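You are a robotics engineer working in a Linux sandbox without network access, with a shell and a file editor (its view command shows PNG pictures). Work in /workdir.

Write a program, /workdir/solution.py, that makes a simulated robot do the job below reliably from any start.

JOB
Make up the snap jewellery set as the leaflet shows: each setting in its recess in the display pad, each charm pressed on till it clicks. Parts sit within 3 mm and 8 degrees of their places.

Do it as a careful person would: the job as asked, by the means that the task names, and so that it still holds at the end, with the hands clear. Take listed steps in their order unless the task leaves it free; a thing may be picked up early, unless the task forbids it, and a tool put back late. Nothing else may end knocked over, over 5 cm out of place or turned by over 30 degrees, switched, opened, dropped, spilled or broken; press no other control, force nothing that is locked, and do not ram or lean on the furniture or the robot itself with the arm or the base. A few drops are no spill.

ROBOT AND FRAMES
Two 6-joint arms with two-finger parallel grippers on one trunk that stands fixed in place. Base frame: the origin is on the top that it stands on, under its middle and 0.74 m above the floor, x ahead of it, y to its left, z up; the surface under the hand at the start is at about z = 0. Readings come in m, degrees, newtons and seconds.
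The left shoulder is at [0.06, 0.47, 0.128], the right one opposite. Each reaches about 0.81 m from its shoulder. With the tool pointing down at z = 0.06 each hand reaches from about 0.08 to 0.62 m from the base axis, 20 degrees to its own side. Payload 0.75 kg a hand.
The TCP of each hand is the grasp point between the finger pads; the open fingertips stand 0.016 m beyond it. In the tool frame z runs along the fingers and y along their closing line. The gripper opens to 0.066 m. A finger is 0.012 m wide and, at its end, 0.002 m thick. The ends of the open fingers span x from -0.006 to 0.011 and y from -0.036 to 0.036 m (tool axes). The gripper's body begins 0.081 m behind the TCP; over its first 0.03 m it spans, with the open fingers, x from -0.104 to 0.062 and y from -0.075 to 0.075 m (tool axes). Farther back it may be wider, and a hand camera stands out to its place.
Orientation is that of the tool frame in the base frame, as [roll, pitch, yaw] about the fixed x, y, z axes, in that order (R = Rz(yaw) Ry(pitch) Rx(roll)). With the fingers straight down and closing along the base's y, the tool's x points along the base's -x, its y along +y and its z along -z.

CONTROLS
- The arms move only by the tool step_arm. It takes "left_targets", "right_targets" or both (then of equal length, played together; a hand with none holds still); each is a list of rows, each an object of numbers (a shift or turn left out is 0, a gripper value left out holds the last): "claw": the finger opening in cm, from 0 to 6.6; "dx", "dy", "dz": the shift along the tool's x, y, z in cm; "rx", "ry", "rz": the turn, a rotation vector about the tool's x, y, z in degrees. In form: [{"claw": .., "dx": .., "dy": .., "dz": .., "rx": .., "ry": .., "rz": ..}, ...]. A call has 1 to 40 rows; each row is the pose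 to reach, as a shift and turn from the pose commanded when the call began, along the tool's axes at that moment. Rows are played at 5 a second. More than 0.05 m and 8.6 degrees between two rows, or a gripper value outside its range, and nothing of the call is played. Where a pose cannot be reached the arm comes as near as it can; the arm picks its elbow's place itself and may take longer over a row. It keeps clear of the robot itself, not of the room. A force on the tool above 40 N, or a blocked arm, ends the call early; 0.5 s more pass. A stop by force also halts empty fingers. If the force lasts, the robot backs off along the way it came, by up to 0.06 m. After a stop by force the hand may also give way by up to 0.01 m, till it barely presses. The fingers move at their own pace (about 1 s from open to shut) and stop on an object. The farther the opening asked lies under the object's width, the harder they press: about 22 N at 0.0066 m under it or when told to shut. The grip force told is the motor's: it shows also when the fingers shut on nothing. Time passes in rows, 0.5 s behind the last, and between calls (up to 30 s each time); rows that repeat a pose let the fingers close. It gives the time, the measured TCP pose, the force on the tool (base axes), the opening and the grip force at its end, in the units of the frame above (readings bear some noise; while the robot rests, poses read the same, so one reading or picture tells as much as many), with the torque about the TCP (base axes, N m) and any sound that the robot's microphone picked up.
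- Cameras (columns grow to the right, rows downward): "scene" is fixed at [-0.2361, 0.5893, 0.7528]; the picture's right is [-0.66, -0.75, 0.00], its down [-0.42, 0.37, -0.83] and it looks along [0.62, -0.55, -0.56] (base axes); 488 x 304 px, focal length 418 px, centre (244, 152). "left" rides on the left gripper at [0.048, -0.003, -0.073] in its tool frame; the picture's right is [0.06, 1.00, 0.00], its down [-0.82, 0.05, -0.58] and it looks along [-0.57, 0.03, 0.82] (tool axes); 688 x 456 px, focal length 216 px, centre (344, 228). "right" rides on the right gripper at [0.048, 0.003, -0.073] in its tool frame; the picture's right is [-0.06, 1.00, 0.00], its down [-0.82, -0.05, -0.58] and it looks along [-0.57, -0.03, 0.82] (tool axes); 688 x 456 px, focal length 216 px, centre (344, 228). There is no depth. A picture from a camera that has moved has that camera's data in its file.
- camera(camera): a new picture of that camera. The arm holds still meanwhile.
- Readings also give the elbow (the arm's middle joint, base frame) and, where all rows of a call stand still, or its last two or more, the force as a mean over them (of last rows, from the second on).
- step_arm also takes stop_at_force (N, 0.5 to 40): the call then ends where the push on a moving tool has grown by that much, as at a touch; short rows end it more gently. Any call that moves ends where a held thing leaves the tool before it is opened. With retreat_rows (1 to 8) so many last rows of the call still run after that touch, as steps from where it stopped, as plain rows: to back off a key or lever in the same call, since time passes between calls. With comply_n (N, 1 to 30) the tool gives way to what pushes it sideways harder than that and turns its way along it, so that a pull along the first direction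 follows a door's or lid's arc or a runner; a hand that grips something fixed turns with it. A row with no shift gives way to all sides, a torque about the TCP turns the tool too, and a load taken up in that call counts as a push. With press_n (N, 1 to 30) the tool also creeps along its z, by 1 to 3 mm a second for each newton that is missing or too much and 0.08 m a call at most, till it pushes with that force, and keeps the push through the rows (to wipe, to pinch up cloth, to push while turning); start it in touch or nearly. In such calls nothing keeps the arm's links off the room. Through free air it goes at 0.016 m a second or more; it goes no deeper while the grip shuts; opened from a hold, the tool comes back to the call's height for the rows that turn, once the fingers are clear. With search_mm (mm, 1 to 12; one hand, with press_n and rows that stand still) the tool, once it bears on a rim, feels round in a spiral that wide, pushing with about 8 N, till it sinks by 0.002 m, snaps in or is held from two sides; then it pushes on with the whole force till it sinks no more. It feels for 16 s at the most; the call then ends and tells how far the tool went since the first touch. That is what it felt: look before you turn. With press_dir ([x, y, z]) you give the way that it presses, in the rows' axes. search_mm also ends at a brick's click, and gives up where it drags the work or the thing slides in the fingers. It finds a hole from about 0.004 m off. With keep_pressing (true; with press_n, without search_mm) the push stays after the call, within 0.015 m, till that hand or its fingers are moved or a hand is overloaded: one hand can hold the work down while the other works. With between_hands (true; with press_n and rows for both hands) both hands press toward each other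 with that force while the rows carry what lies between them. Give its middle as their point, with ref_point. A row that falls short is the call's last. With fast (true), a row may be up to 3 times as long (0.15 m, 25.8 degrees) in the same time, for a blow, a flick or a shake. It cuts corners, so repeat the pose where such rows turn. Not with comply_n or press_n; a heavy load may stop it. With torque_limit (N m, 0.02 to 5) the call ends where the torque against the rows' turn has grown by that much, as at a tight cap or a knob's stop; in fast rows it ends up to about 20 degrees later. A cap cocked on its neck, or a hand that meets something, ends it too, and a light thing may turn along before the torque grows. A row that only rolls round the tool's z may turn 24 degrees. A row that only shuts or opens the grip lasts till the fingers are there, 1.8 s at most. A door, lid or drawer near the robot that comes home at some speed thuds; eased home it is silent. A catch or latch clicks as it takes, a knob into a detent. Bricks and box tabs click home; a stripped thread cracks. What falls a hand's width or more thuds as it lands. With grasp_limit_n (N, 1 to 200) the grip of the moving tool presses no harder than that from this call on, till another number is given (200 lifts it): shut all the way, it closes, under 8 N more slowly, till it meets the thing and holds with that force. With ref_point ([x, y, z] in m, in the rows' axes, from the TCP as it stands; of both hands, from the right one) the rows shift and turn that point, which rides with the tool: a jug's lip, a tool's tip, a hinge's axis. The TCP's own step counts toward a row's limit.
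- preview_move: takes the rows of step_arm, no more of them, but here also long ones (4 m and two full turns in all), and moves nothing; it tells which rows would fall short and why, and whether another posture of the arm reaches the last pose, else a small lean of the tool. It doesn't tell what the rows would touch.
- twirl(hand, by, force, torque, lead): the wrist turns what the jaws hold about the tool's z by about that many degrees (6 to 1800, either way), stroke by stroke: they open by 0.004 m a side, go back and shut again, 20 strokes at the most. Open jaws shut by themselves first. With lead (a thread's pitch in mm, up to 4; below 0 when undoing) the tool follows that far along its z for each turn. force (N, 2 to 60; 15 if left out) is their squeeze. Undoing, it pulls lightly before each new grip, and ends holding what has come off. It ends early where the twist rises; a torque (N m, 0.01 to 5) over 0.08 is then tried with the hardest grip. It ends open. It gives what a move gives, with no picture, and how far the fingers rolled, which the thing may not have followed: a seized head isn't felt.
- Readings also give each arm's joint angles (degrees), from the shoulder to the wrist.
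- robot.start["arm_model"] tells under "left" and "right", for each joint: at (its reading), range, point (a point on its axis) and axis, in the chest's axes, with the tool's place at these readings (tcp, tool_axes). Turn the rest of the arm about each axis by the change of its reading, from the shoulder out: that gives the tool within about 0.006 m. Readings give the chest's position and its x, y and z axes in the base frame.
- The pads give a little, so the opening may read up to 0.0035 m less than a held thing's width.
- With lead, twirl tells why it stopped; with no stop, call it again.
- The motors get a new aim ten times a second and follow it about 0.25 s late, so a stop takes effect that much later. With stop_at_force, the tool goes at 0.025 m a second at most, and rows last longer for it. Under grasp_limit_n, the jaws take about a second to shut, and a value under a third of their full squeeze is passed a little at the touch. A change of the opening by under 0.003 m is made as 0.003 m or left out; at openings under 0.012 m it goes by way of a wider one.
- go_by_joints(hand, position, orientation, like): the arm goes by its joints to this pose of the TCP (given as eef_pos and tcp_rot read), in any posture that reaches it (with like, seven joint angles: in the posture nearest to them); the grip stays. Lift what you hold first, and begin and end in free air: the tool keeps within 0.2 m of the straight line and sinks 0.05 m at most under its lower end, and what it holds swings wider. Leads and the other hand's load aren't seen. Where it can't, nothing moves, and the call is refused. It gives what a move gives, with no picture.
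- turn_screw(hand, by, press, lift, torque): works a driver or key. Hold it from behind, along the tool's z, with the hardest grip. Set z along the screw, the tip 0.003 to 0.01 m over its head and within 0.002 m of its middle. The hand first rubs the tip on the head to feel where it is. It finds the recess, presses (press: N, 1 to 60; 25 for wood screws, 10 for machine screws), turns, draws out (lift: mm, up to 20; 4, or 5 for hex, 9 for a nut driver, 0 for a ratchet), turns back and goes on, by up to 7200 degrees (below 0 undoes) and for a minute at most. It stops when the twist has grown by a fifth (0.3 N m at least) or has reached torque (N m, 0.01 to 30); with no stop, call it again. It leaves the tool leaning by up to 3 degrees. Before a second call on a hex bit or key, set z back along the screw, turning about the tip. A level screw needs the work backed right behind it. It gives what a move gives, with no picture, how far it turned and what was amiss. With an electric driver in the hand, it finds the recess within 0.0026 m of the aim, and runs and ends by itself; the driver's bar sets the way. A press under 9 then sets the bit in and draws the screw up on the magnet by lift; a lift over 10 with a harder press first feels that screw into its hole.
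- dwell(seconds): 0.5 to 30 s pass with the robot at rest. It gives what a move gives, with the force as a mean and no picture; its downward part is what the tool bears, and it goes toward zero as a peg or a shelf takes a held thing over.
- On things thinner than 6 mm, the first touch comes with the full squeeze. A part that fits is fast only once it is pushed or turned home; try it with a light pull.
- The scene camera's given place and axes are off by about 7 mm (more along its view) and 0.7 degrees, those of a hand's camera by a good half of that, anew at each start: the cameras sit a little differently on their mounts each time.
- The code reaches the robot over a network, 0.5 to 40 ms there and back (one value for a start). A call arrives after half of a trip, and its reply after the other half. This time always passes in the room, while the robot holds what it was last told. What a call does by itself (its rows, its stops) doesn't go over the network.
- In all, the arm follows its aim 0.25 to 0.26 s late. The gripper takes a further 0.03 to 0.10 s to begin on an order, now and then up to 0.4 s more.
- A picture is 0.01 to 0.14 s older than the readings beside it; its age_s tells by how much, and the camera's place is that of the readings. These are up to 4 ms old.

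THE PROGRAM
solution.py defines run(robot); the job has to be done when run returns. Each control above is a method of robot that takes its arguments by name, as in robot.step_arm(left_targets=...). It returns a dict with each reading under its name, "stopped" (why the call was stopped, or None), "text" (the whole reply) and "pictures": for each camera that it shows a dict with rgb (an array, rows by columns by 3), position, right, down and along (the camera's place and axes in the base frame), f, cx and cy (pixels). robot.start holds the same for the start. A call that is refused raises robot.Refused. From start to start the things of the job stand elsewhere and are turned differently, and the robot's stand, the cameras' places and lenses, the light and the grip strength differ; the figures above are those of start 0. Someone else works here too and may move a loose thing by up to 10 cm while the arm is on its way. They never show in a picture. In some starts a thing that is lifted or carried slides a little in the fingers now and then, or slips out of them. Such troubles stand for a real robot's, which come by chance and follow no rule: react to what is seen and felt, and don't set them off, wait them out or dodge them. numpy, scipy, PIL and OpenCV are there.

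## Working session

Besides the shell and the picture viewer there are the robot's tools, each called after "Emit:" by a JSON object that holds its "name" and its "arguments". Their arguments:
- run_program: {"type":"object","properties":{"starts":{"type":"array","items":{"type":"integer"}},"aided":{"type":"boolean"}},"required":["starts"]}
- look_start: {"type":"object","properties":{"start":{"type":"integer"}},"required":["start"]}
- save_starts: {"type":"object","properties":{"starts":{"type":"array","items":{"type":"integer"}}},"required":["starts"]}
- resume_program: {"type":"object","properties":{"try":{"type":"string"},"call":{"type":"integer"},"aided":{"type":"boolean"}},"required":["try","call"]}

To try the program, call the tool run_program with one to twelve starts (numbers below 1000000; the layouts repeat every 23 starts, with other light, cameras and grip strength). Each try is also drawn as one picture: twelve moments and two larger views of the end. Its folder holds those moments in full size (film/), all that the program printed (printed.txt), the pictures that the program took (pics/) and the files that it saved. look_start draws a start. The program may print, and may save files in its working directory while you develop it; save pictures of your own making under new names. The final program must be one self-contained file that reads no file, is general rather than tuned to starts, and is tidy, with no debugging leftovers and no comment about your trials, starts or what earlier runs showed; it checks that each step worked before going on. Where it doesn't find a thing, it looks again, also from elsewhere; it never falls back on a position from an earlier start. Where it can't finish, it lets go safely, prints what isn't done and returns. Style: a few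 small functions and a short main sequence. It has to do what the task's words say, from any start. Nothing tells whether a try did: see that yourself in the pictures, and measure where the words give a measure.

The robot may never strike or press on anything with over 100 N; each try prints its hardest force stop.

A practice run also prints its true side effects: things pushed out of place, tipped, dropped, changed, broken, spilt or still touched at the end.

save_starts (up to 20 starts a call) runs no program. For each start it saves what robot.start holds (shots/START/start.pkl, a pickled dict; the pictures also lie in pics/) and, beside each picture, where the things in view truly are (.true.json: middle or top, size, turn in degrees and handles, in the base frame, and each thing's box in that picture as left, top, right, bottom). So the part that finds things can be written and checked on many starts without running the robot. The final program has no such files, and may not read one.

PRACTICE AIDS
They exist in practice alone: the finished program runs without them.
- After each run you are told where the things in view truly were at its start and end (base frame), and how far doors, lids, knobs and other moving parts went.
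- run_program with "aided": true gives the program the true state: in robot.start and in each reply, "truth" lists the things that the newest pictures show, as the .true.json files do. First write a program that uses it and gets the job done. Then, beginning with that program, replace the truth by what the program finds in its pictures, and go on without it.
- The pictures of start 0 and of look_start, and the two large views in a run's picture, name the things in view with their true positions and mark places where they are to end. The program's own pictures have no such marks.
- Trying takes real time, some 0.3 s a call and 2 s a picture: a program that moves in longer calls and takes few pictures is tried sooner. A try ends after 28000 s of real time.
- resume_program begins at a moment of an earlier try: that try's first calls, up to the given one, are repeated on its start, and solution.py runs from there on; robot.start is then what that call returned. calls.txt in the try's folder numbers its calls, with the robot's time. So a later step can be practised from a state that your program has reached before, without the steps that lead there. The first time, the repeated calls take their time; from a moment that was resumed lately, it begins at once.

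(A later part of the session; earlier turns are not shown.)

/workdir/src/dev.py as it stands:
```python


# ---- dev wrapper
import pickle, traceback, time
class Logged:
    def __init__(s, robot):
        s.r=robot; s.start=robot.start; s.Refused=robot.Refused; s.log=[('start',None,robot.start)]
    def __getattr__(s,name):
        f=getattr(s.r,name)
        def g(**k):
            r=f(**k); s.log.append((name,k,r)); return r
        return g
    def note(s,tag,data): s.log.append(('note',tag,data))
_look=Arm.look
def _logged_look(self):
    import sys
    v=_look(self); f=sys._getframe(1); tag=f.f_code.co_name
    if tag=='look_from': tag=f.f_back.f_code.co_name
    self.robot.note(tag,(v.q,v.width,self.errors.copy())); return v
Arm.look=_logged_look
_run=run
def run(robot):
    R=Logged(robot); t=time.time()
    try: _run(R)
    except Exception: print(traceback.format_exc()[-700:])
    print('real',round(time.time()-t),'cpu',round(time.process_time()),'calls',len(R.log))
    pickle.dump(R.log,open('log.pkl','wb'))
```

```bash
cd /workdir && cat build.sh && cat src/a_base.py src/b_arm.py
```

```text
#!/bin/bash
cd /workdir; cat src/[a-z]_*.py > core.py; cat core.py $1 src/dev.py > solution.py; python -c "import solution"
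"""Make up the snap jewellery set: five settings into the display pad, twelve charms on top."""
from collections import Counter, namedtuple

import cv2
import numpy as np
from scipy.spatial.transform import Rotation

MM = 0.001
DEG = np.pi / 180


class Mishap(Exception):
    """A step did not work out, so the part has to be found and tried again."""


# ---------------------------------------------------------------- geometry

def frame(shift=(0, 0, 0), turn=(0, 0, 0)):
    """A 4x4 pose from a shift and a rotation vector."""
    pose = np.eye(4)
    pose[:3, :3] = cv2.Rodrigues(np.array(turn, float))[0]
    pose[:3, 3] = shift
    return pose


def flat(x, y, z=0.0, yaw=0.0):
    return frame((x, y, z), (0, 0, yaw))


def from_axes(position, axes):
    pose = frame(position)
    pose[:3, :3] = Rotation.from_matrix(np.transpose(axes)).as_matrix()
    return pose


def inverse(pose):
    return np.linalg.inv(pose)


def apply(pose, points):
    return np.asarray(points) @ pose[:3, :3].T + pose[:3, 3]


def turn_of(pose):
    return Rotation.from_matrix(pose[:3, :3]).as_rotvec()


def yaw_of(pose):
    return np.arctan2(pose[1, 0], pose[0, 0])


def wrap(angle):
    return (angle + np.pi) % (2 * np.pi) - np.pi


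def norm(vectors):
    return np.linalg.norm(vectors, axis=-1)


def raised(pose, height):
    return frame((0, 0, height)) @ pose


def level(pose, height):
    return flat(pose[0, 3], pose[1, 3], height, yaw_of(pose))


def tool_pose(point, heading, lean=0.0, side=0.0):
    """Fingers down at a point, the camera facing `heading`, the fingers leant toward it."""
    return flat(*point, heading) @ frame(turn=(side, 0, 0)) @ frame(turn=(0, np.pi - lean, 0))


def robust_fit(residuals, x, spread, scale):
    """Least squares that discounts residuals above `scale`, with a prior of `spread` about zero."""
    for _ in range(4):
        r = residuals(x)
        slopes = np.stack([residuals(x + 1e-6 * unit) - r for unit in np.eye(len(x))]) / 1e-6
        weighted = slopes / (1 + (r / scale) ** 2)
        x = x - np.linalg.solve(weighted @ slopes.T + np.diag(spread ** -2.0),
                                weighted @ r + x / spread ** 2)
    return x


# ---------------------------------------------------------------- the arms

JOINTS = [0, 1, 3, 4, 5, 6]
OPEN = 0.066
PADS = np.array([1.5, 0, 16.5]) * MM  # the middle of the fingertips' ends, in the tool frame
STIFFNESS = np.array([1, 2, 1.5, 1, 1, 1])  # of the joints, relative to each other
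# How far joint zeros (6), camera mount (shift, turn) and arm base (shift, turn) may be off.
ERROR_SPREAD = np.r_[[2 * DEG] * 6, 2 * MM, 2 * MM, 8 * MM, [0.3 * DEG] * 3,
                     0.03, 0.03, 0.01, [0.5 * DEG] * 3]


class Arm:
    """One arm: its kinematics, its measured errors, and moves that allow for sag and friction."""

    def __init__(self, robot, side):
        self.robot, self.side = robot, side
        start, model = robot.start, robot.start["arm_model"][side]
        chest = from_axes(start["chest position"], start["chest axes"])
        axes = np.array(model["axis"])[JOINTS] @ chest[:3, :3].T
        self.axes = axes / norm(axes)[:, None]
        self.pivots = apply(chest, model["point"])[JOINTS]
        self.home = np.radians(model["at"])[JOINTS]
        self.limits = np.radians(model["range"])[JOINTS]
        self.tool = chest @ from_axes(model["tcp"], model["tool_axes"])
        self.errors, self.calibrated = np.zeros(len(ERROR_SPREAD)), False
        self.q = self.home
        self.read(start)
        self.mount = inverse(self.chain(self.q)[0]) @ camera_pose(start["pictures"][side])
        self.aim, self.anchored = self.q - self.softness(self.q)[0], False

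    def chain(self, q):
        """The tool's pose and Jacobian at joint readings q, as the robot reckons them."""
        pose, axes, pivots = np.eye(4), [], []
        for axis, pivot, angle in zip(self.axes, self.pivots, q - self.home):
            axes.append(pose[:3, :3] @ axis)
            pivots.append(apply(pose, pivot))
            step = frame(turn=axis * angle)
            step[:3, 3] = pivot - step[:3, :3] @ pivot
            pose = pose @ step
        pose = pose @ self.tool
        return pose, np.c_[np.cross(axes, pose[:3, 3] - pivots), axes].T

    def unchain(self, goal, q):
        """The joint readings near q that give the pose `goal`, or None."""
        for _ in range(25):
            pose, jacobian = self.chain(q)
            miss = np.r_[goal[:3, 3] - pose[:3, 3], turn_of(goal @ inverse(pose))]
            if norm(miss) < 1e-6:
                return q
            step = np.linalg.solve(jacobian.T @ jacobian + 1e-7 * np.eye(6), jacobian.T @ miss)
            q = q + step * min(1, 0.6 / np.abs(step).max())
        return None

    def base(self):
        return frame(self.errors[12:15], self.errors[15:])

    def tcp(self, q=None):
        """Where the tool truly is at joint readings q."""
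        return self.base() @ self.chain((self.q if q is None else q) + self.errors[:6])[0]

    def eye(self):
        """The camera's true pose in the tool frame."""
        return self.mount @ frame(self.errors[6:9], self.errors[9:12])

    def solve(self, pose):
        """The joint readings (elbow up, wrist bent down) that truly give `pose`, or None."""
        goal = inverse(self.base()) @ pose
        wrist = apply(goal, (0, 0, -0.2)) - self.pivots[1]
        if not 0.2 < norm(wrist) < 0.595:
            return None
        bearing = np.arctan2(wrist[1], wrist[0])
        roll = wrap(bearing - yaw_of(goal) - np.pi)
        q = self.unchain(goal, np.array([bearing, 0.3, 1.5, 0, 1.3, roll]))
        if q is None:
            return None
        q = q - self.errors[:6]
        inside = (q > self.limits[:, 0] + 4 * DEG) & (q < self.limits[:, 1] - 4 * DEG)
        return q if inside.all() and q[4] > 12 * DEG and abs(q[3]) < 80 * DEG else None

    def read(self, reply):
        pose = frame(reply[self.side + "_eef_pos"])
        pose[:3, :3] = Rotation.from_euler("xyz", reply[self.side + "_tcp_rot"], True).as_matrix()
        rough = np.radians(reply[self.side + "_joint angles"])[JOINTS]
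        fine = self.unchain(pose, rough)
        self.q = rough if fine is None else fine
        self.width = reply[self.side + "_grip_width"]

    def softness(self, q):
        """How far each joint sags at q, and how far its aim must lead it to make it move."""
        load = norm(apply(self.chain(q)[0], (0, 0, -0.2))[:2] - self.pivots[1, :2])
        return (np.array([0, 0.1 + 2.0 * load, 0.5, 0, 0, 0]) * DEG,
                np.array([0.22, 0.3 + 0.55 * load, 0.48, 0.12, 0.12, 0.22]) * DEG)

    def anchor(self):
        """In free air, command the pose that the arm is in, so that its aim is known exactly."""
        self.aim = self.q - self.softness(self.q)[0]
        pose = self.chain(self.aim)[0]
        angles = Rotation.from_matrix(pose[:3, :3]).as_euler("xyz", True)
        self.read(self.robot.go_by_joints(
            hand=self.side, position=pose[:3, 3].tolist(), orientation=angles.tolist(),
            like=np.insert(np.degrees(self.aim), 2, 0).tolist()))
        self.anchored = True

    def rows(self, aims, claw=None):
        origin, rows = inverse(self.chain(self.aim)[0]), []
        for aim in aims:
            step = origin @ self.chain(aim)[0]
            values = np.r_[step[:3, 3] * 100, np.degrees(turn_of(step))].tolist()
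            rows.append(dict(zip(("dx", "dy", "dz", "rx", "ry", "rz"), values)))
            if claw is not None:
                rows[-1]["claw"] = float(min(claw, OPEN) * 100)
        return {self.side + "_targets": rows}

    def play(self, aims, claw=None):
        """Run the motors through a list of joint aims; returns the robot's reply."""
        reply = self.robot.step_arm(**self.rows(aims, claw))
        self.aim = aims[-1]
        self.read(reply)
        if reply["stopped"]:
            self.aim, self.anchored = self.q - self.softness(self.q)[0], False
            raise Mishap("the move was stopped: " + reply["stopped"])
        return reply

    def move(self, *path, claw=None, pace=0.04):
        """Go through postures, at most `pace` metres a row, and come to rest at the last."""
        corners = [self.aim]
        for here, goal in zip((self.q, *path), path):
            sag, lead = self.softness(goal)
            corners.append(goal - sag + lead * np.clip((goal - here) / (0.2 * DEG), -1, 1))
        way = np.vstack([np.linspace(a, b, 6, endpoint=False) for a, b in zip(corners, corners[1:])]
                        + [corners[-1]])
        poses = [self.chain(q)[0] for q in way]
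        steps = [inverse(a) @ b for a, b in zip(poses, poses[1:])]
        time = np.cumsum([0] + [max(norm(s[:3, 3]) / pace, norm(turn_of(s)) / (8 * DEG), 1e-6)
                                for s in steps])
        ticks = np.linspace(0, time[-1], int(time[-1]) + 2)[1:]
        aims = list(np.transpose([np.interp(ticks, time, joint) for joint in way.T]))
        aims += [corners[-1]] * 2
        for first in range(0, len(aims), 40):
            self.play(aims[first:first + 40], claw)

    def grip(self, claw):
        """Let the joints rest where they are, then set the fingers."""
        rest = self.q - self.softness(self.q)[0]
        self.play([rest])
        self.play([rest] * 3, claw)

    def landing(self, point):
        """The posture that brings the TCP to `point` by the shoulder and two wrist joints alone."""
        q, free = self.q.copy(), [1, 3, 4]
        for _ in range(3):
            jacobian = self.base()[:3, :3] @ self.chain(q + self.errors[:6])[1][:3]
            q[free] += np.linalg.solve(jacobian[:, free], point - self.tcp(q)[:3, 3])
        return q

    def line_up(self, pose, height, tolerance, claw=None):
        """Stand `height` above a pose so that lowering the shoulder alone lands on it.

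        The joints stick and slip, so the wrist, whose slips are the shortest, is sent back
        and brought up again until it happens to rest within `tolerance`.
        """
        above = self.solve(pose)
        if above is None:
            raise Mishap("the place is out of reach")
        above[1] += height / self.chain(above)[1][2, 1]
        self.move(above, claw=claw, pace=0.015)
        for _ in range(10):
            miss = (self.landing(pose[:3, 3]) - self.q) * (0, 0, 0, 1, 1, 0)
            miss[5] = turn_of(inverse(self.tcp(self.landing(pose[:3, 3]))) @ pose)[2]
            way = np.sign(miss) * (np.abs(miss) * (0, 0, 0, 0.2, 0.2, 0.05) > tolerance)
            if not way.any():
                break
            aim = self.q - self.softness(self.q)[0] + way * (np.abs(miss) + 0.05 * DEG)
            back = aim - way * np.maximum(np.abs(miss), 0.8 * DEG)
            self.play([back, back, aim, aim, aim])

    def lower(self, point, push=0.0):
        """Lower the shoulder till the TCP is at `point`, aiming `push` metres deeper still."""
        sag, lead = self.softness(self.q)
        aim = self.q - sag
        aim[1] += self.landing(point - (0, 0, push))[1] - self.q[1] + lead[1]
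        return self.play(list(np.linspace(self.q - sag, aim, 6)[1:]) + [aim] * 2)

    def press(self, depth):
        """Aim `depth` deeper, sharing it among the joints so that the push stays vertical."""
        jacobian = self.chain(self.q)[1]
        give = jacobian[2] / STIFFNESS
        aim = self.aim - give * depth / (jacobian[2] @ give)
        return self.play([(self.aim + aim) / 2, aim, aim, aim])

    def look(self):
        picture = self.robot.camera(camera=self.side)["pictures"][self.side]
        fine = self.unchain(camera_pose(picture) @ inverse(self.mount), self.q)
        self.q = self.q if fine is None else fine
        return View(self, picture)
```

```bash
cd /workdir && cat src/c_view.py src/d_pad.py src/e_room.py
```

```text
# ---------------------------------------------------------------- pictures

# The outline of a finger, in the tool frame, from its inner face.
FINGER = np.array([(-19, 1, -55), (-1.5, 0, 16.5), (8, 0, 16.5), (8, 2.5, 16.5),
                   (18, 30, -30), (18, 150, -30), (-19, 150, -55)]) * MM


def camera_pose(picture):
    return from_axes(picture["position"], [picture[k] for k in ("right", "down", "along")])


class View:
    """A hand camera's picture, with the arm's posture at the time."""

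    def __init__(self, arm, picture):
        self.arm, self.q, self.width = arm, arm.q, arm.width
        self.rgb = np.asarray(picture["rgb"], np.float32)
        self.tone = cv2.GaussianBlur(np.log(self.rgb + 20), (0, 0), 0.6)
        self.f, self.centre = picture["f"], np.array([picture["cx"], picture["cy"]]) - 0.5
        self.place()

    def place(self):
        """Work out the camera's pose and what the fingers hide, from the arm's known errors."""
        self.tcp = self.arm.tcp(self.q)
        self.pose = self.tcp @ self.arm.eye()
        free = np.zeros(self.rgb.shape[:2], np.uint8)
        free[1:3 * len(free) // 4, 1:-1] = 1
        for side in (-1, 1):
            finger = (FINGER + (0, self.width / 2, 0)) * (1, side, 1)
            cv2.fillPoly(free, [self.project(apply(self.tcp, finger)).round().astype(np.int32)], 0)
        self.free = cv2.erode(free, np.ones((7, 7))).astype(np.float32)

    def project(self, points, pose=None):
        pose = self.pose if pose is None else pose
        local = (points - pose[:3, 3]) @ pose[:3, :3]
        return local[..., :2] / np.maximum(local[..., 2:], 1e-3) * self.f + self.centre

    def sees(self, points):
        return sample(self.free, self.project(points)) > 0.5

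    def profiles(self, points, normals, offsets):
        """Colour slopes across the edges through `points`, at pixel offsets along their normals."""
        pixels = self.project(points)
        along = self.project(points + np.cross((0, 0, 1e-4), normals)) - pixels
        along /= norm(along)[:, None] + 1e-12
        across = along[:, ::-1] * (-1, 1)
        spots = pixels[:, None] + offsets[:, None] * across[:, None]
        slopes = sum(sample(self.tone, spots + k * along[:, None] + across[:, None] / 2)
                     - sample(self.tone, spots + k * along[:, None] - across[:, None] / 2)
                     for k in (-1, 0, 1)) / 3
        return pixels, across, slopes

    def edges(self, model, pose, reach):
        """Find a model's edges within `reach` pixels: model points, their pixels and normals."""
        points, normals, colours = model(apply(inverse(pose), self.pose[:3, 3]))
        seen = self.sees(apply(pose, points))
        offsets = np.arange(-reach, reach + 0.1, 0.5)
        pixels, across, slopes = self.profiles(apply(pose, points), normals @ pose[:3, :3].T, offsets)
        strength = np.where(colours.any(1)[:, None], np.einsum("nkc,nc->nk", slopes, colours),
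                            norm(slopes))
        best = 1 + np.argmax((strength * np.exp(-0.5 * (offsets / reach) ** 2))[:, 1:-1], 1)
        before, peak, after = (strength[np.arange(len(best)), best + k] for k in (-1, 0, 1))
        shift = offsets[best] + 0.25 * (before - after) / np.minimum(before + after - 2 * peak, -1e-6)
        good = seen & (peak > 0.035) & (peak >= before) & (peak >= after)
        return points[good], (pixels + shift[:, None] * across)[good], across[good], seen.sum()

    def misses(self, edges, pose, camera=None):
        """How many pixels the found edges lie from those of the model at `pose`."""
        points, pixels, across, _ = edges
        return ((self.project(apply(pose, points), camera) - pixels) * across).sum(1)


def sample(image, pixels):
    """The image's values at an array of pixel positions; zero outside it."""
    grid = np.clip(pixels, -9, 9999).astype(np.float32)
    grid = grid.reshape(-1, grid.shape[-2] if grid.ndim > 1 else 1, 2)
    return cv2.remap(image, grid, None, cv2.INTER_LINEAR).reshape(pixels.shape[:-1] + image.shape[2:])


def refine(views, model, pose, spread, reaches):
    """Fit a model's pose to its edges; returns it with the count and share of edges that agree."""
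    change = np.zeros(6)
    for reach in reaches:
        found = [view.edges(model, pose @ frame(change[:3], change[3:]), reach) for view in views]

        def misses(x):
            moved = pose @ frame(x[:3], x[3:])
            return np.concatenate([view.misses(e, moved) for view, e in zip(views, found)])
        change = robust_fit(misses, change, np.asarray(spread, float), reach / 5)
    count = (np.abs(misses(change)) < 0.8).sum()
    return pose @ frame(change[:3], change[3:]), count, count / max(sum(e[3] for e in found), 1)


# ---------------------------------------------------------------- shapes

def hull(*circles):
    """Points and outward normals round the hull of circles (x, y, radius in mm, anticlockwise)."""
    circles = np.array(circles, float)
    ahead = np.roll(circles, -1, 0)
    gaps = ahead - circles
    sides = np.arctan2(gaps[:, 1], gaps[:, 0]) - np.arccos(-gaps[:, 2] / norm(gaps[:, :2]))
    rim = []
    for circle, following, begin, end in zip(circles, ahead, np.roll(sides, 1), sides):
        sweep = (end - begin) % (2 * np.pi)
        rim += [(*circle, begin + t * sweep) for t in spaced(sweep * circle[2])]
        rim += [(*(circle + t * (following - circle)), end)
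                for t in spaced(norm(following[:2] - circle[:2]))]
    x, y, radius, angle = np.transpose(rim)
    normals = np.c_[np.cos(angle), np.sin(angle), 0 * x]
    return (np.c_[x, y, 0 * x] + radius[:, None] * normals) * MM, normals


def spaced(length):
    count = int(round(length / 2.5))
    return (np.arange(count) + 0.5) / max(count, 1)


def bar(radius, shoulder, half_width, tip, tip_radius):
    return hull((0, 0, radius), (shoulder, 1 - half_width, 1), (tip, 0, tip_radius),
                (shoulder, half_width - 1, 1))


def heart(lobe, radius, tip, tip_radius):
    points, normals = hull((0, lobe, radius), (tip, 0, tip_radius))
    keep = (points[:, 1] > 0) & (normals @ (-lobe, -tip, 0) < 0.8 * tip)
    return tuple(np.vstack([half[keep], half[keep] * (1, -1, 1)]) for half in (points, normals))


def box(x, y):
    return hull((x, y, 0), (-x, y, 0), (-x, -y, 0), (x, -y, 0))


Shape = namedtuple("Shape", "points normals width grips")
# Outlines in mm; a setting's x runs from its first stud toward its point. `grips` are the
# places along x where the fingers may take it across its width, the best first.
SETTINGS = {
    "slide": Shape(*bar(13.7, 80.7, 12.7, 101, 2.7), 27 * MM, (41, 26, 56, 12, 70)),
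    "pendant": Shape(*bar(14.15, 54.7, 12, 69.5, 4.85), 28 * MM, (27, 14, 42, 2)),
    "heart": Shape(*heart(14.35, 14.2, 39.6, 3.4), 57 * MM, (0,)),
    "earring": Shape(*hull((0, 0, 12.6), (20.7, 0, 4.7)), 25 * MM, (0,)),
}
CHARM = Shape(*hull((0.01, 0, 9), (0, 0, 9)), 18 * MM, (0,))
PLATE, STUD, CHARM_TOP = 8 * MM, 4 * MM, 11 * MM
FELT, RECESS_DEPTH, RECESS_PLAY = 17.5 * MM, 2 * MM, 1.2 * MM
FELT_EDGE, PAD_EDGE = box(80, 110), box(86.2, 116.3)

# The leaflet, in its order: each setting, its recess on the pad, and its charms (colour, x, y).
LEAFLET = [
    ("slide", flat(52.05 * MM, 6.94 * MM, 0, -np.pi / 2),
     [("pink", 0, 0), ("white", 26, 0), ("blue", 52, 0), ("pink", 78, 0)]),
    ("pendant", flat(-53 * MM, -2.07 * MM), [("pink", 52, 0), ("white", 26, 0), ("green", 0, 0)]),
    ("heart", flat(49.76 * MM, 70.06 * MM, 0, np.pi),
     [("blue", 0, -14.3), ("green", 0, 14.3), ("white", 24.8, 0)]),
    ("earring", flat(-46 * MM, 60 * MM), [("yellow", 0, 0)]),
    ("earring", flat(-46 * MM, -64.2 * MM), [("yellow", 0, 0)]),
]


def shape_of(kind):
    return SETTINGS.get(kind, CHARM)


def setting_model(kind):
    """A setting's silhouette as seen from an eye: its foot on the near side, else its top."""
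    points, normals = SETTINGS[kind][:2]

    def model(eye):
        near = ((eye - points) * normals).sum(1, keepdims=True) > 0
        return points + np.where(near, 0.8, 7.7) * (0, 0, MM), normals, 0 * normals
    return model


def pad_model(recesses):
    """The pad's edges as seen from an eye: points, normals and the colour change across them."""
    bands = [(*FELT_EDGE, 0.8 * MM, 0.3 * MM, (0.7, 0, -0.7))]
    for kind, place, _ in recesses:
        points, normals = SETTINGS[kind][:2]
        bands.append((apply(place, points + RECESS_PLAY * normals), normals @ place[:3, :3].T,
                      -RECESS_DEPTH, 0, (-0.6, -0.6, -0.6)))

    def model(eye):
        parts = []
        for points, normals, far_height, near_height, colour in bands:
            far = ((eye - points) * normals).sum(1) < 0
            lift = np.where(far, far_height, near_height)[:, None] * np.array([0, 0, 1])
            parts.append((points + lift, normals, np.tile(colour, (len(points), 1))))
        return tuple(np.vstack(column) for column in zip(*parts))
    return model


# ---------------------------------------------------------------- calibration

def table_grid(low, high, step, height):
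    x, y = np.meshgrid(np.arange(low[0], high[0], step), np.arange(low[1], high[1], step),
                       indexing="ij")
    return np.stack([x, y, np.full_like(x, height)], -1)


def find_pad(view, model, near):
    """Search the picture round `near` for the dark blue felt; returns its pose and the fit."""
    step = 3 * MM
    grid = table_grid(near[:2, 3] - 0.3, near[:2, 3] + 0.3, step, FELT)
    tone = sample(view.tone, view.project(grid))
    blue = np.clip((tone[..., 2] - tone[..., 0]) * 8, -1, 1) * view.sees(grid)
    patch = table_grid((-0.165, -0.165), (0.166, 0.166), step, 0)
    guesses = []
    for yaw in yaw_of(near) + np.arange(-30, 31, 5) * DEG:
        beyond = (np.abs(apply(flat(0, 0, 0, -yaw), patch))[..., :2] - (0.08, 0.11)).max(-1)
        kernel = np.where(beyond < 0, 1, np.where(beyond < 0.025, -1, 0)).astype(np.float32)
        score = cv2.filter2D(blue, -1, kernel, borderType=cv2.BORDER_CONSTANT)
        guesses.append((score.max(), flat(*grid.reshape(-1, 3)[score.argmax()], yaw)))
    guesses.sort(key=lambda guess: -guess[0])
    fits = [refine([view], model, guess, [0.03] * 3 + [0.1] * 3, (14, 9, 6, 4, 2))
            for _, guess in guesses[:3]]
    return max(fits, key=lambda fit: fit[1])


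def fit_errors(arm, sightings, pad):
    """Find the arm's errors from pictures of the pad, each with the edges found in it."""
    def misses(errors):
        arm.errors = errors
        return np.concatenate([view.misses(edges, pad, arm.tcp(view.q) @ arm.eye())
                               for view, edges in sightings])
    errors = arm.errors
    for scale in (30, 5, 1):
        errors = robust_fit(misses, errors, ERROR_SPREAD / 4, scale)
    miss = np.median(np.abs(misses(errors)))
    for view, _ in sightings:
        view.place()
    return miss


# ---------------------------------------------------------------- room to move

# The furniture, as boxes (pose, half sizes) measured from the pad's place on the bench.
LEAFLET_SLOPE = (0, 36 * DEG, 0)
FURNITURE = [
    (frame((0.17, 0.0, 0), LEAFLET_SLOPE) @ frame((0.05, 0, 0.165)), (0.05, 0.215, 0.165)),
    (frame((0.17, 0.562, 0), LEAFLET_SLOPE) @ frame((0.05, 0, 0.165)), (0.05, 0.215, 0.165)),
    (flat(0.87, 0), (0.5, 2, 2)),
    (flat(0, -0.957), (2, 0.5, 2)),
    (flat(-0.04, 0.347), (0.056, 0.058, 0.045)),
    (flat(0.063, 0.372), (0.012, 0.067, 0.045)),
    (flat(0.118, 0.43), (0.012, 0.042, 0.045)),
    (flat(0, 0.62), (0.17, 0.18, 0.07)),
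]


def hand_points(width):
    """Points on the outside of the fingers, the gripper's body and the camera (tool frame)."""
    half = width / 2 / MM
    finger = [(x, half + y, z) for y, z, span in ((1, 16.5, (-2, 3, 8)), (3, 16, (-2, 3, 8)),
                                                  (8, 8, (-3, 3, 10)), (14, 0, (-5, 11)),
                                                  (35, -30, (-15, 20)), (40, -60, (-25, 25)))
              for x in span]
    body = [(-104, 30, -85), (-104, 30, -115), (-45, 75, -81), (45, 75, -81), (62, 30, -111),
            (75, 25, -70), (45, 25, -60), (45, 45, -200), (-45, 45, -200)]
    points = np.array(finger + body) * MM
    return np.vstack([points, points * (1, -1, 1)])


def octagon(centre, apothem, height):
    return [(flat(centre[0], centre[1], 0, k * np.pi / 4), (apothem, 0.414 * apothem, height))
            for k in range(4)]


def robot_boxes(arms):
    """The robot's own stand and the feet of its arms."""
    base = arms[0].base()
    boxes = octagon(base[:, 3], 0.053, 0.04)
    boxes += [(base, (0.04, 0.04, 0.1)), (base @ flat(-0.04, 0), (0.065, 0.025, 1))]
    for arm in arms:
        centre = apply(base, arm.pivots[1])
        boxes += octagon(centre, 0.102, 0.015) + octagon(centre, 0.072, 0.08)
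        boxes += octagon(centre, 0.055, 0.17)
    return boxes


def distances(points, boxes):
    """How far each point is from the nearest of the boxes; negative inside one."""
    least = np.ones(np.shape(points)[:-1])
    for pose, half in boxes:
        beyond = np.abs((points - pose[:3, 3]) @ pose[:3, :3]) - half
        least = np.minimum(least, norm(np.maximum(beyond, 0)) + np.minimum(beyond.max(-1), 0))
    return least


def clearance(poses, points, boxes):
    """How near the tool's points come to the boxes over several poses."""
    return distances(np.vstack([apply(pose, points) for pose in poses]), boxes).min()
```

```bash
cd /workdir && cat src/f_find.py src/g_bench.py
```

```text
# ---------------------------------------------------------------- finding the parts

# Log colours become (red - green, blue - green, brightness); in these terms, how a charm's
# body differs from the flower printed on it.
TO_DYE = np.array([(1, 0, 0), (-1, -1, 0.4), (0, 1, 0)], np.float32)
DYES = {colour: np.float32(dye) / norm(np.float32(dye)) for colour, dye in {
    "pink": (0.42, 0.17, -0.21), "white": (-0.27, -0.02, 0.18), "blue": (-0.19, 0.32, -0.22),
    "green": (-0.33, -0.27, -0.14), "yellow": (0.09, -0.5, -0.07)}.items()}
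AROUND = np.c_[np.cos(np.arange(8) * np.pi / 4), np.sin(np.arange(8) * np.pi / 4)]


def fuse(views, grid, measure):
    """The mean of `measure` over top views on a grid, favouring steep and near cameras."""
    total, weights = 0, 1e-9
    for view in views:
        sight = view.pose[:3, 3] - grid
        weight = (view.sees(grid) * sight[..., 2] ** 6 / norm(sight) ** 8).astype(np.float32)
        total = total + weight[..., None] * measure(sample(view.tone, view.project(grid)))
        weights = weights + weight
    return total / weights[..., None]


def edge_directions(top):
    """Per pixel, the doubled angle of the edge there as a vector, of length 1 if it is strong."""
    along_x, along_y = (cv2.Sobel(top, -1, *order, scale=1 / 8) for order in ((0, 1), (1, 0)))
    xx, yy, xy = ((a * b).sum(-1) for a, b in ((along_x,) * 2, (along_y,) * 2, (along_x, along_y)))
    return np.stack([xx - yy, 2 * xy], -1) / (xx + yy + 0.04 ** 2)[..., None]


def match_outline(directions, shape, step):
    """For each pixel, how well the outline fits with its origin there, and at which yaw."""
    margin = int(0.11 / step)
    padded = np.pad(directions, ((margin, margin), (margin, margin), (0, 0)))
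    layers = [padded @ np.float32([np.cos(a), np.sin(a)]) for a in np.arange(12) * np.pi / 6]
    rows, columns = directions.shape[:2]
    best, best_yaw = np.zeros((2, rows, columns), np.float32)
    thin = slice(None, None, len(shape.points) // 45 + 1)
    for yaw in np.arange(0, 2 * np.pi, 2.5 * MM / norm(shape.points).max()):
        cells = np.round(apply(flat(0, 0, 0, yaw), shape.points[thin]) / step).astype(int) + margin
        angles = np.arctan2(shape.normals[thin, 1], shape.normals[thin, 0]) + yaw
        score = np.zeros_like(best)
        for (i, j, _), layer in zip(cells, np.round(angles * 12 / np.pi).astype(int) % 12):
            score += layers[layer][i:i + rows, j:j + columns]
        score /= len(cells)
        best_yaw[score > best] = yaw
        np.maximum(best, score, out=best)
    return best, best_yaw


def flower_contrast(dye, step):
    """Per pixel, the dye at eight places round it, where a charm's body would be, less its own."""
    soft = cv2.GaussianBlur(dye, (0, 0), 0.6 * MM / step)
    middle = cv2.GaussianBlur(dye, (0, 0), 1.4 * MM / step)
    return np.stack([cv2.warpAffine(soft, np.c_[np.eye(2), way * 6.2 * MM / step], dye.shape[1::-1],
                                    borderMode=cv2.BORDER_REPLICATE) - middle for way in AROUND])


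def flower_score(contrast, colour):
    """High where the contrast is that of this colour all the way round."""
    along, mean = np.sort(contrast @ DYES[colour], 0), contrast.mean(0)
    return along[:2].mean(0) - norm(mean - along.mean(0)[..., None] * DYES[colour])


def peaks(score, least, count):
    """The indices of the highest local maxima."""
    found = np.argwhere((score >= cv2.dilate(score, np.ones((9, 9)))) & (score > least))
    return sorted(map(tuple, found), key=lambda index: -score[index])[:count]


def locate_charm(view, colour, pose, reach):
    """The pose of a charm within `reach` of `pose` and at its height, from its flower; or None."""
    step, half = 0.4 * MM, np.full(2, reach + 8 * MM)
    local = table_grid(-half, half, step, 0)
    grid = apply(pose, local + (0, 0, CHARM_TOP))
    dye = sample(view.tone, view.project(grid)) @ TO_DYE
    score = flower_score(flower_contrast(dye, step), colour) * (norm(local) < reach) * view.sees(grid)
    if score.max() < 0.08:
        return None
    middle, level = local.reshape(-1, 3)[score.argmax()], dye @ DYES[colour]
    for _ in range(6):
        radius = norm(local - middle)
        petals = np.median(level[radius < 3.2 * MM])
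        body = np.median(level[(radius > 5 * MM) & (radius < 6.5 * MM)])
        weight = np.clip(2.5 * (body - level) / max(body - petals, 0.05) - 0.75, 0, 1)
        weight = np.where(radius < 2 * MM, 1, weight) * np.clip((5.6 * MM - radius) / MM, 0, 1)
        middle = np.average(local.reshape(-1, 3), 0, weight.ravel())
    return pose @ frame(middle)


# ---------------------------------------------------------------- what lies where

ON_BENCH = (3 * MM, 3 * MM, 1e-5, 1e-5, 1e-5, 0.08)
SURVEY = [(-0.13, -0.27), (0.03, -0.27), (0.17, -0.27), (0.12, -0.04), (0.17, 0.22), (0.03, 0.26),
          (-0.02, 0.14), (-0.18, 0.22), (-0.27, 0.1), (-0.13, -0.03), (-0.28, -0.1)]


class Thing:
    """A setting or a charm (known by its colour), with the pose of its underside."""

    def __init__(self, kind, pose):
        self.kind, self.pose, self.shape = kind, pose, shape_of(kind)

    def rim(self):
        return apply(self.pose, self.shape.points)

    def box(self):
        low, high = self.shape.points.min(0), self.shape.points.max(0) + (0, 0, PLATE + STUD)
        return self.pose @ frame((low + high) / 2), (high - low) / 2


class Bench:
    """The pad, the furniture round it, and the parts that are loose or already mounted."""

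    def __init__(self, pad, arms):
        self.pad, self.floor = pad, raised(pad, -FELT)
        self.furniture = [(self.floor @ pose, half) for pose, half in FURNITURE] + robot_boxes(arms)
        self.loose, self.mounted = [], []
        self.empty = list(LEAFLET)
        self.wanted = Counter(kind for kind, _, _ in LEAFLET)
        self.wanted.update(colour for _, _, charms in LEAFLET for colour, _, _ in charms)

    def boxes(self, but=()):
        """Everything that the hand must not touch, the bench top aside."""
        return (self.furniture + [(self.pad @ frame((0, 0, -0.01)), (0.0865, 0.1165, 0.0105))]
                + [thing.box() for thing in self.loose + self.mounted if thing not in but])

    def scan(self, views):
        """Find the loose parts in these pictures; those that they do not cover stay as known."""
        step = 1.4 * MM
        grid = table_grid(self.floor[:2, 3] - (0.45, 0.45), self.floor[:2, 3] + (0.28, 0.41), step, 0)
        free = distances(grid + (0, 0, 5 * MM), self.boxes(but=self.loose)) > 2 * MM
        found = []

        def claim(thing):
            found.append(thing)
            middle = thing.rim().mean(0)
            outline = (middle + 1.15 * (thing.rim() - middle) - grid[0, 0])[:, 1::-1] / step
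            inside = np.zeros(free.shape, np.uint8)
            cv2.fillConvexPoly(inside, cv2.convexHull(outline.round().astype(np.int32)), 1)
            free[cv2.dilate(inside, np.ones((3, 3))) > 0] = False

        directions = fuse(views, grid + (0, 0, PLATE), edge_directions).astype(np.float32)
        for kind, shape in SETTINGS.items():
            for _ in range(self.wanted[kind]):
                score, yaw = match_outline(directions * free[..., None], shape, step)
                for index in peaks(score * free, 0.68, 1):
                    claim(Thing(kind, flat(*grid[index], yaw[index])))
                    found[-1].score = score[index]
        contrast = flower_contrast(fuse(views, grid + (0, 0, CHARM_TOP), lambda t: t @ TO_DYE), step)
        for colour in DYES:
            score = flower_score(contrast, colour) * free
            for index in peaks(score, 0.12, self.wanted[colour]):
                claim(Thing(colour, flat(*grid[index])))
                found[-1].score = score[index]
        for thing in self.loose:
            covered = any(view.sees(thing.rim()).all() for view in views)
            if not covered and sum(t.kind == thing.kind for t in found) < self.wanted[thing.kind]:
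                found.append(thing)
        self.loose = found
```

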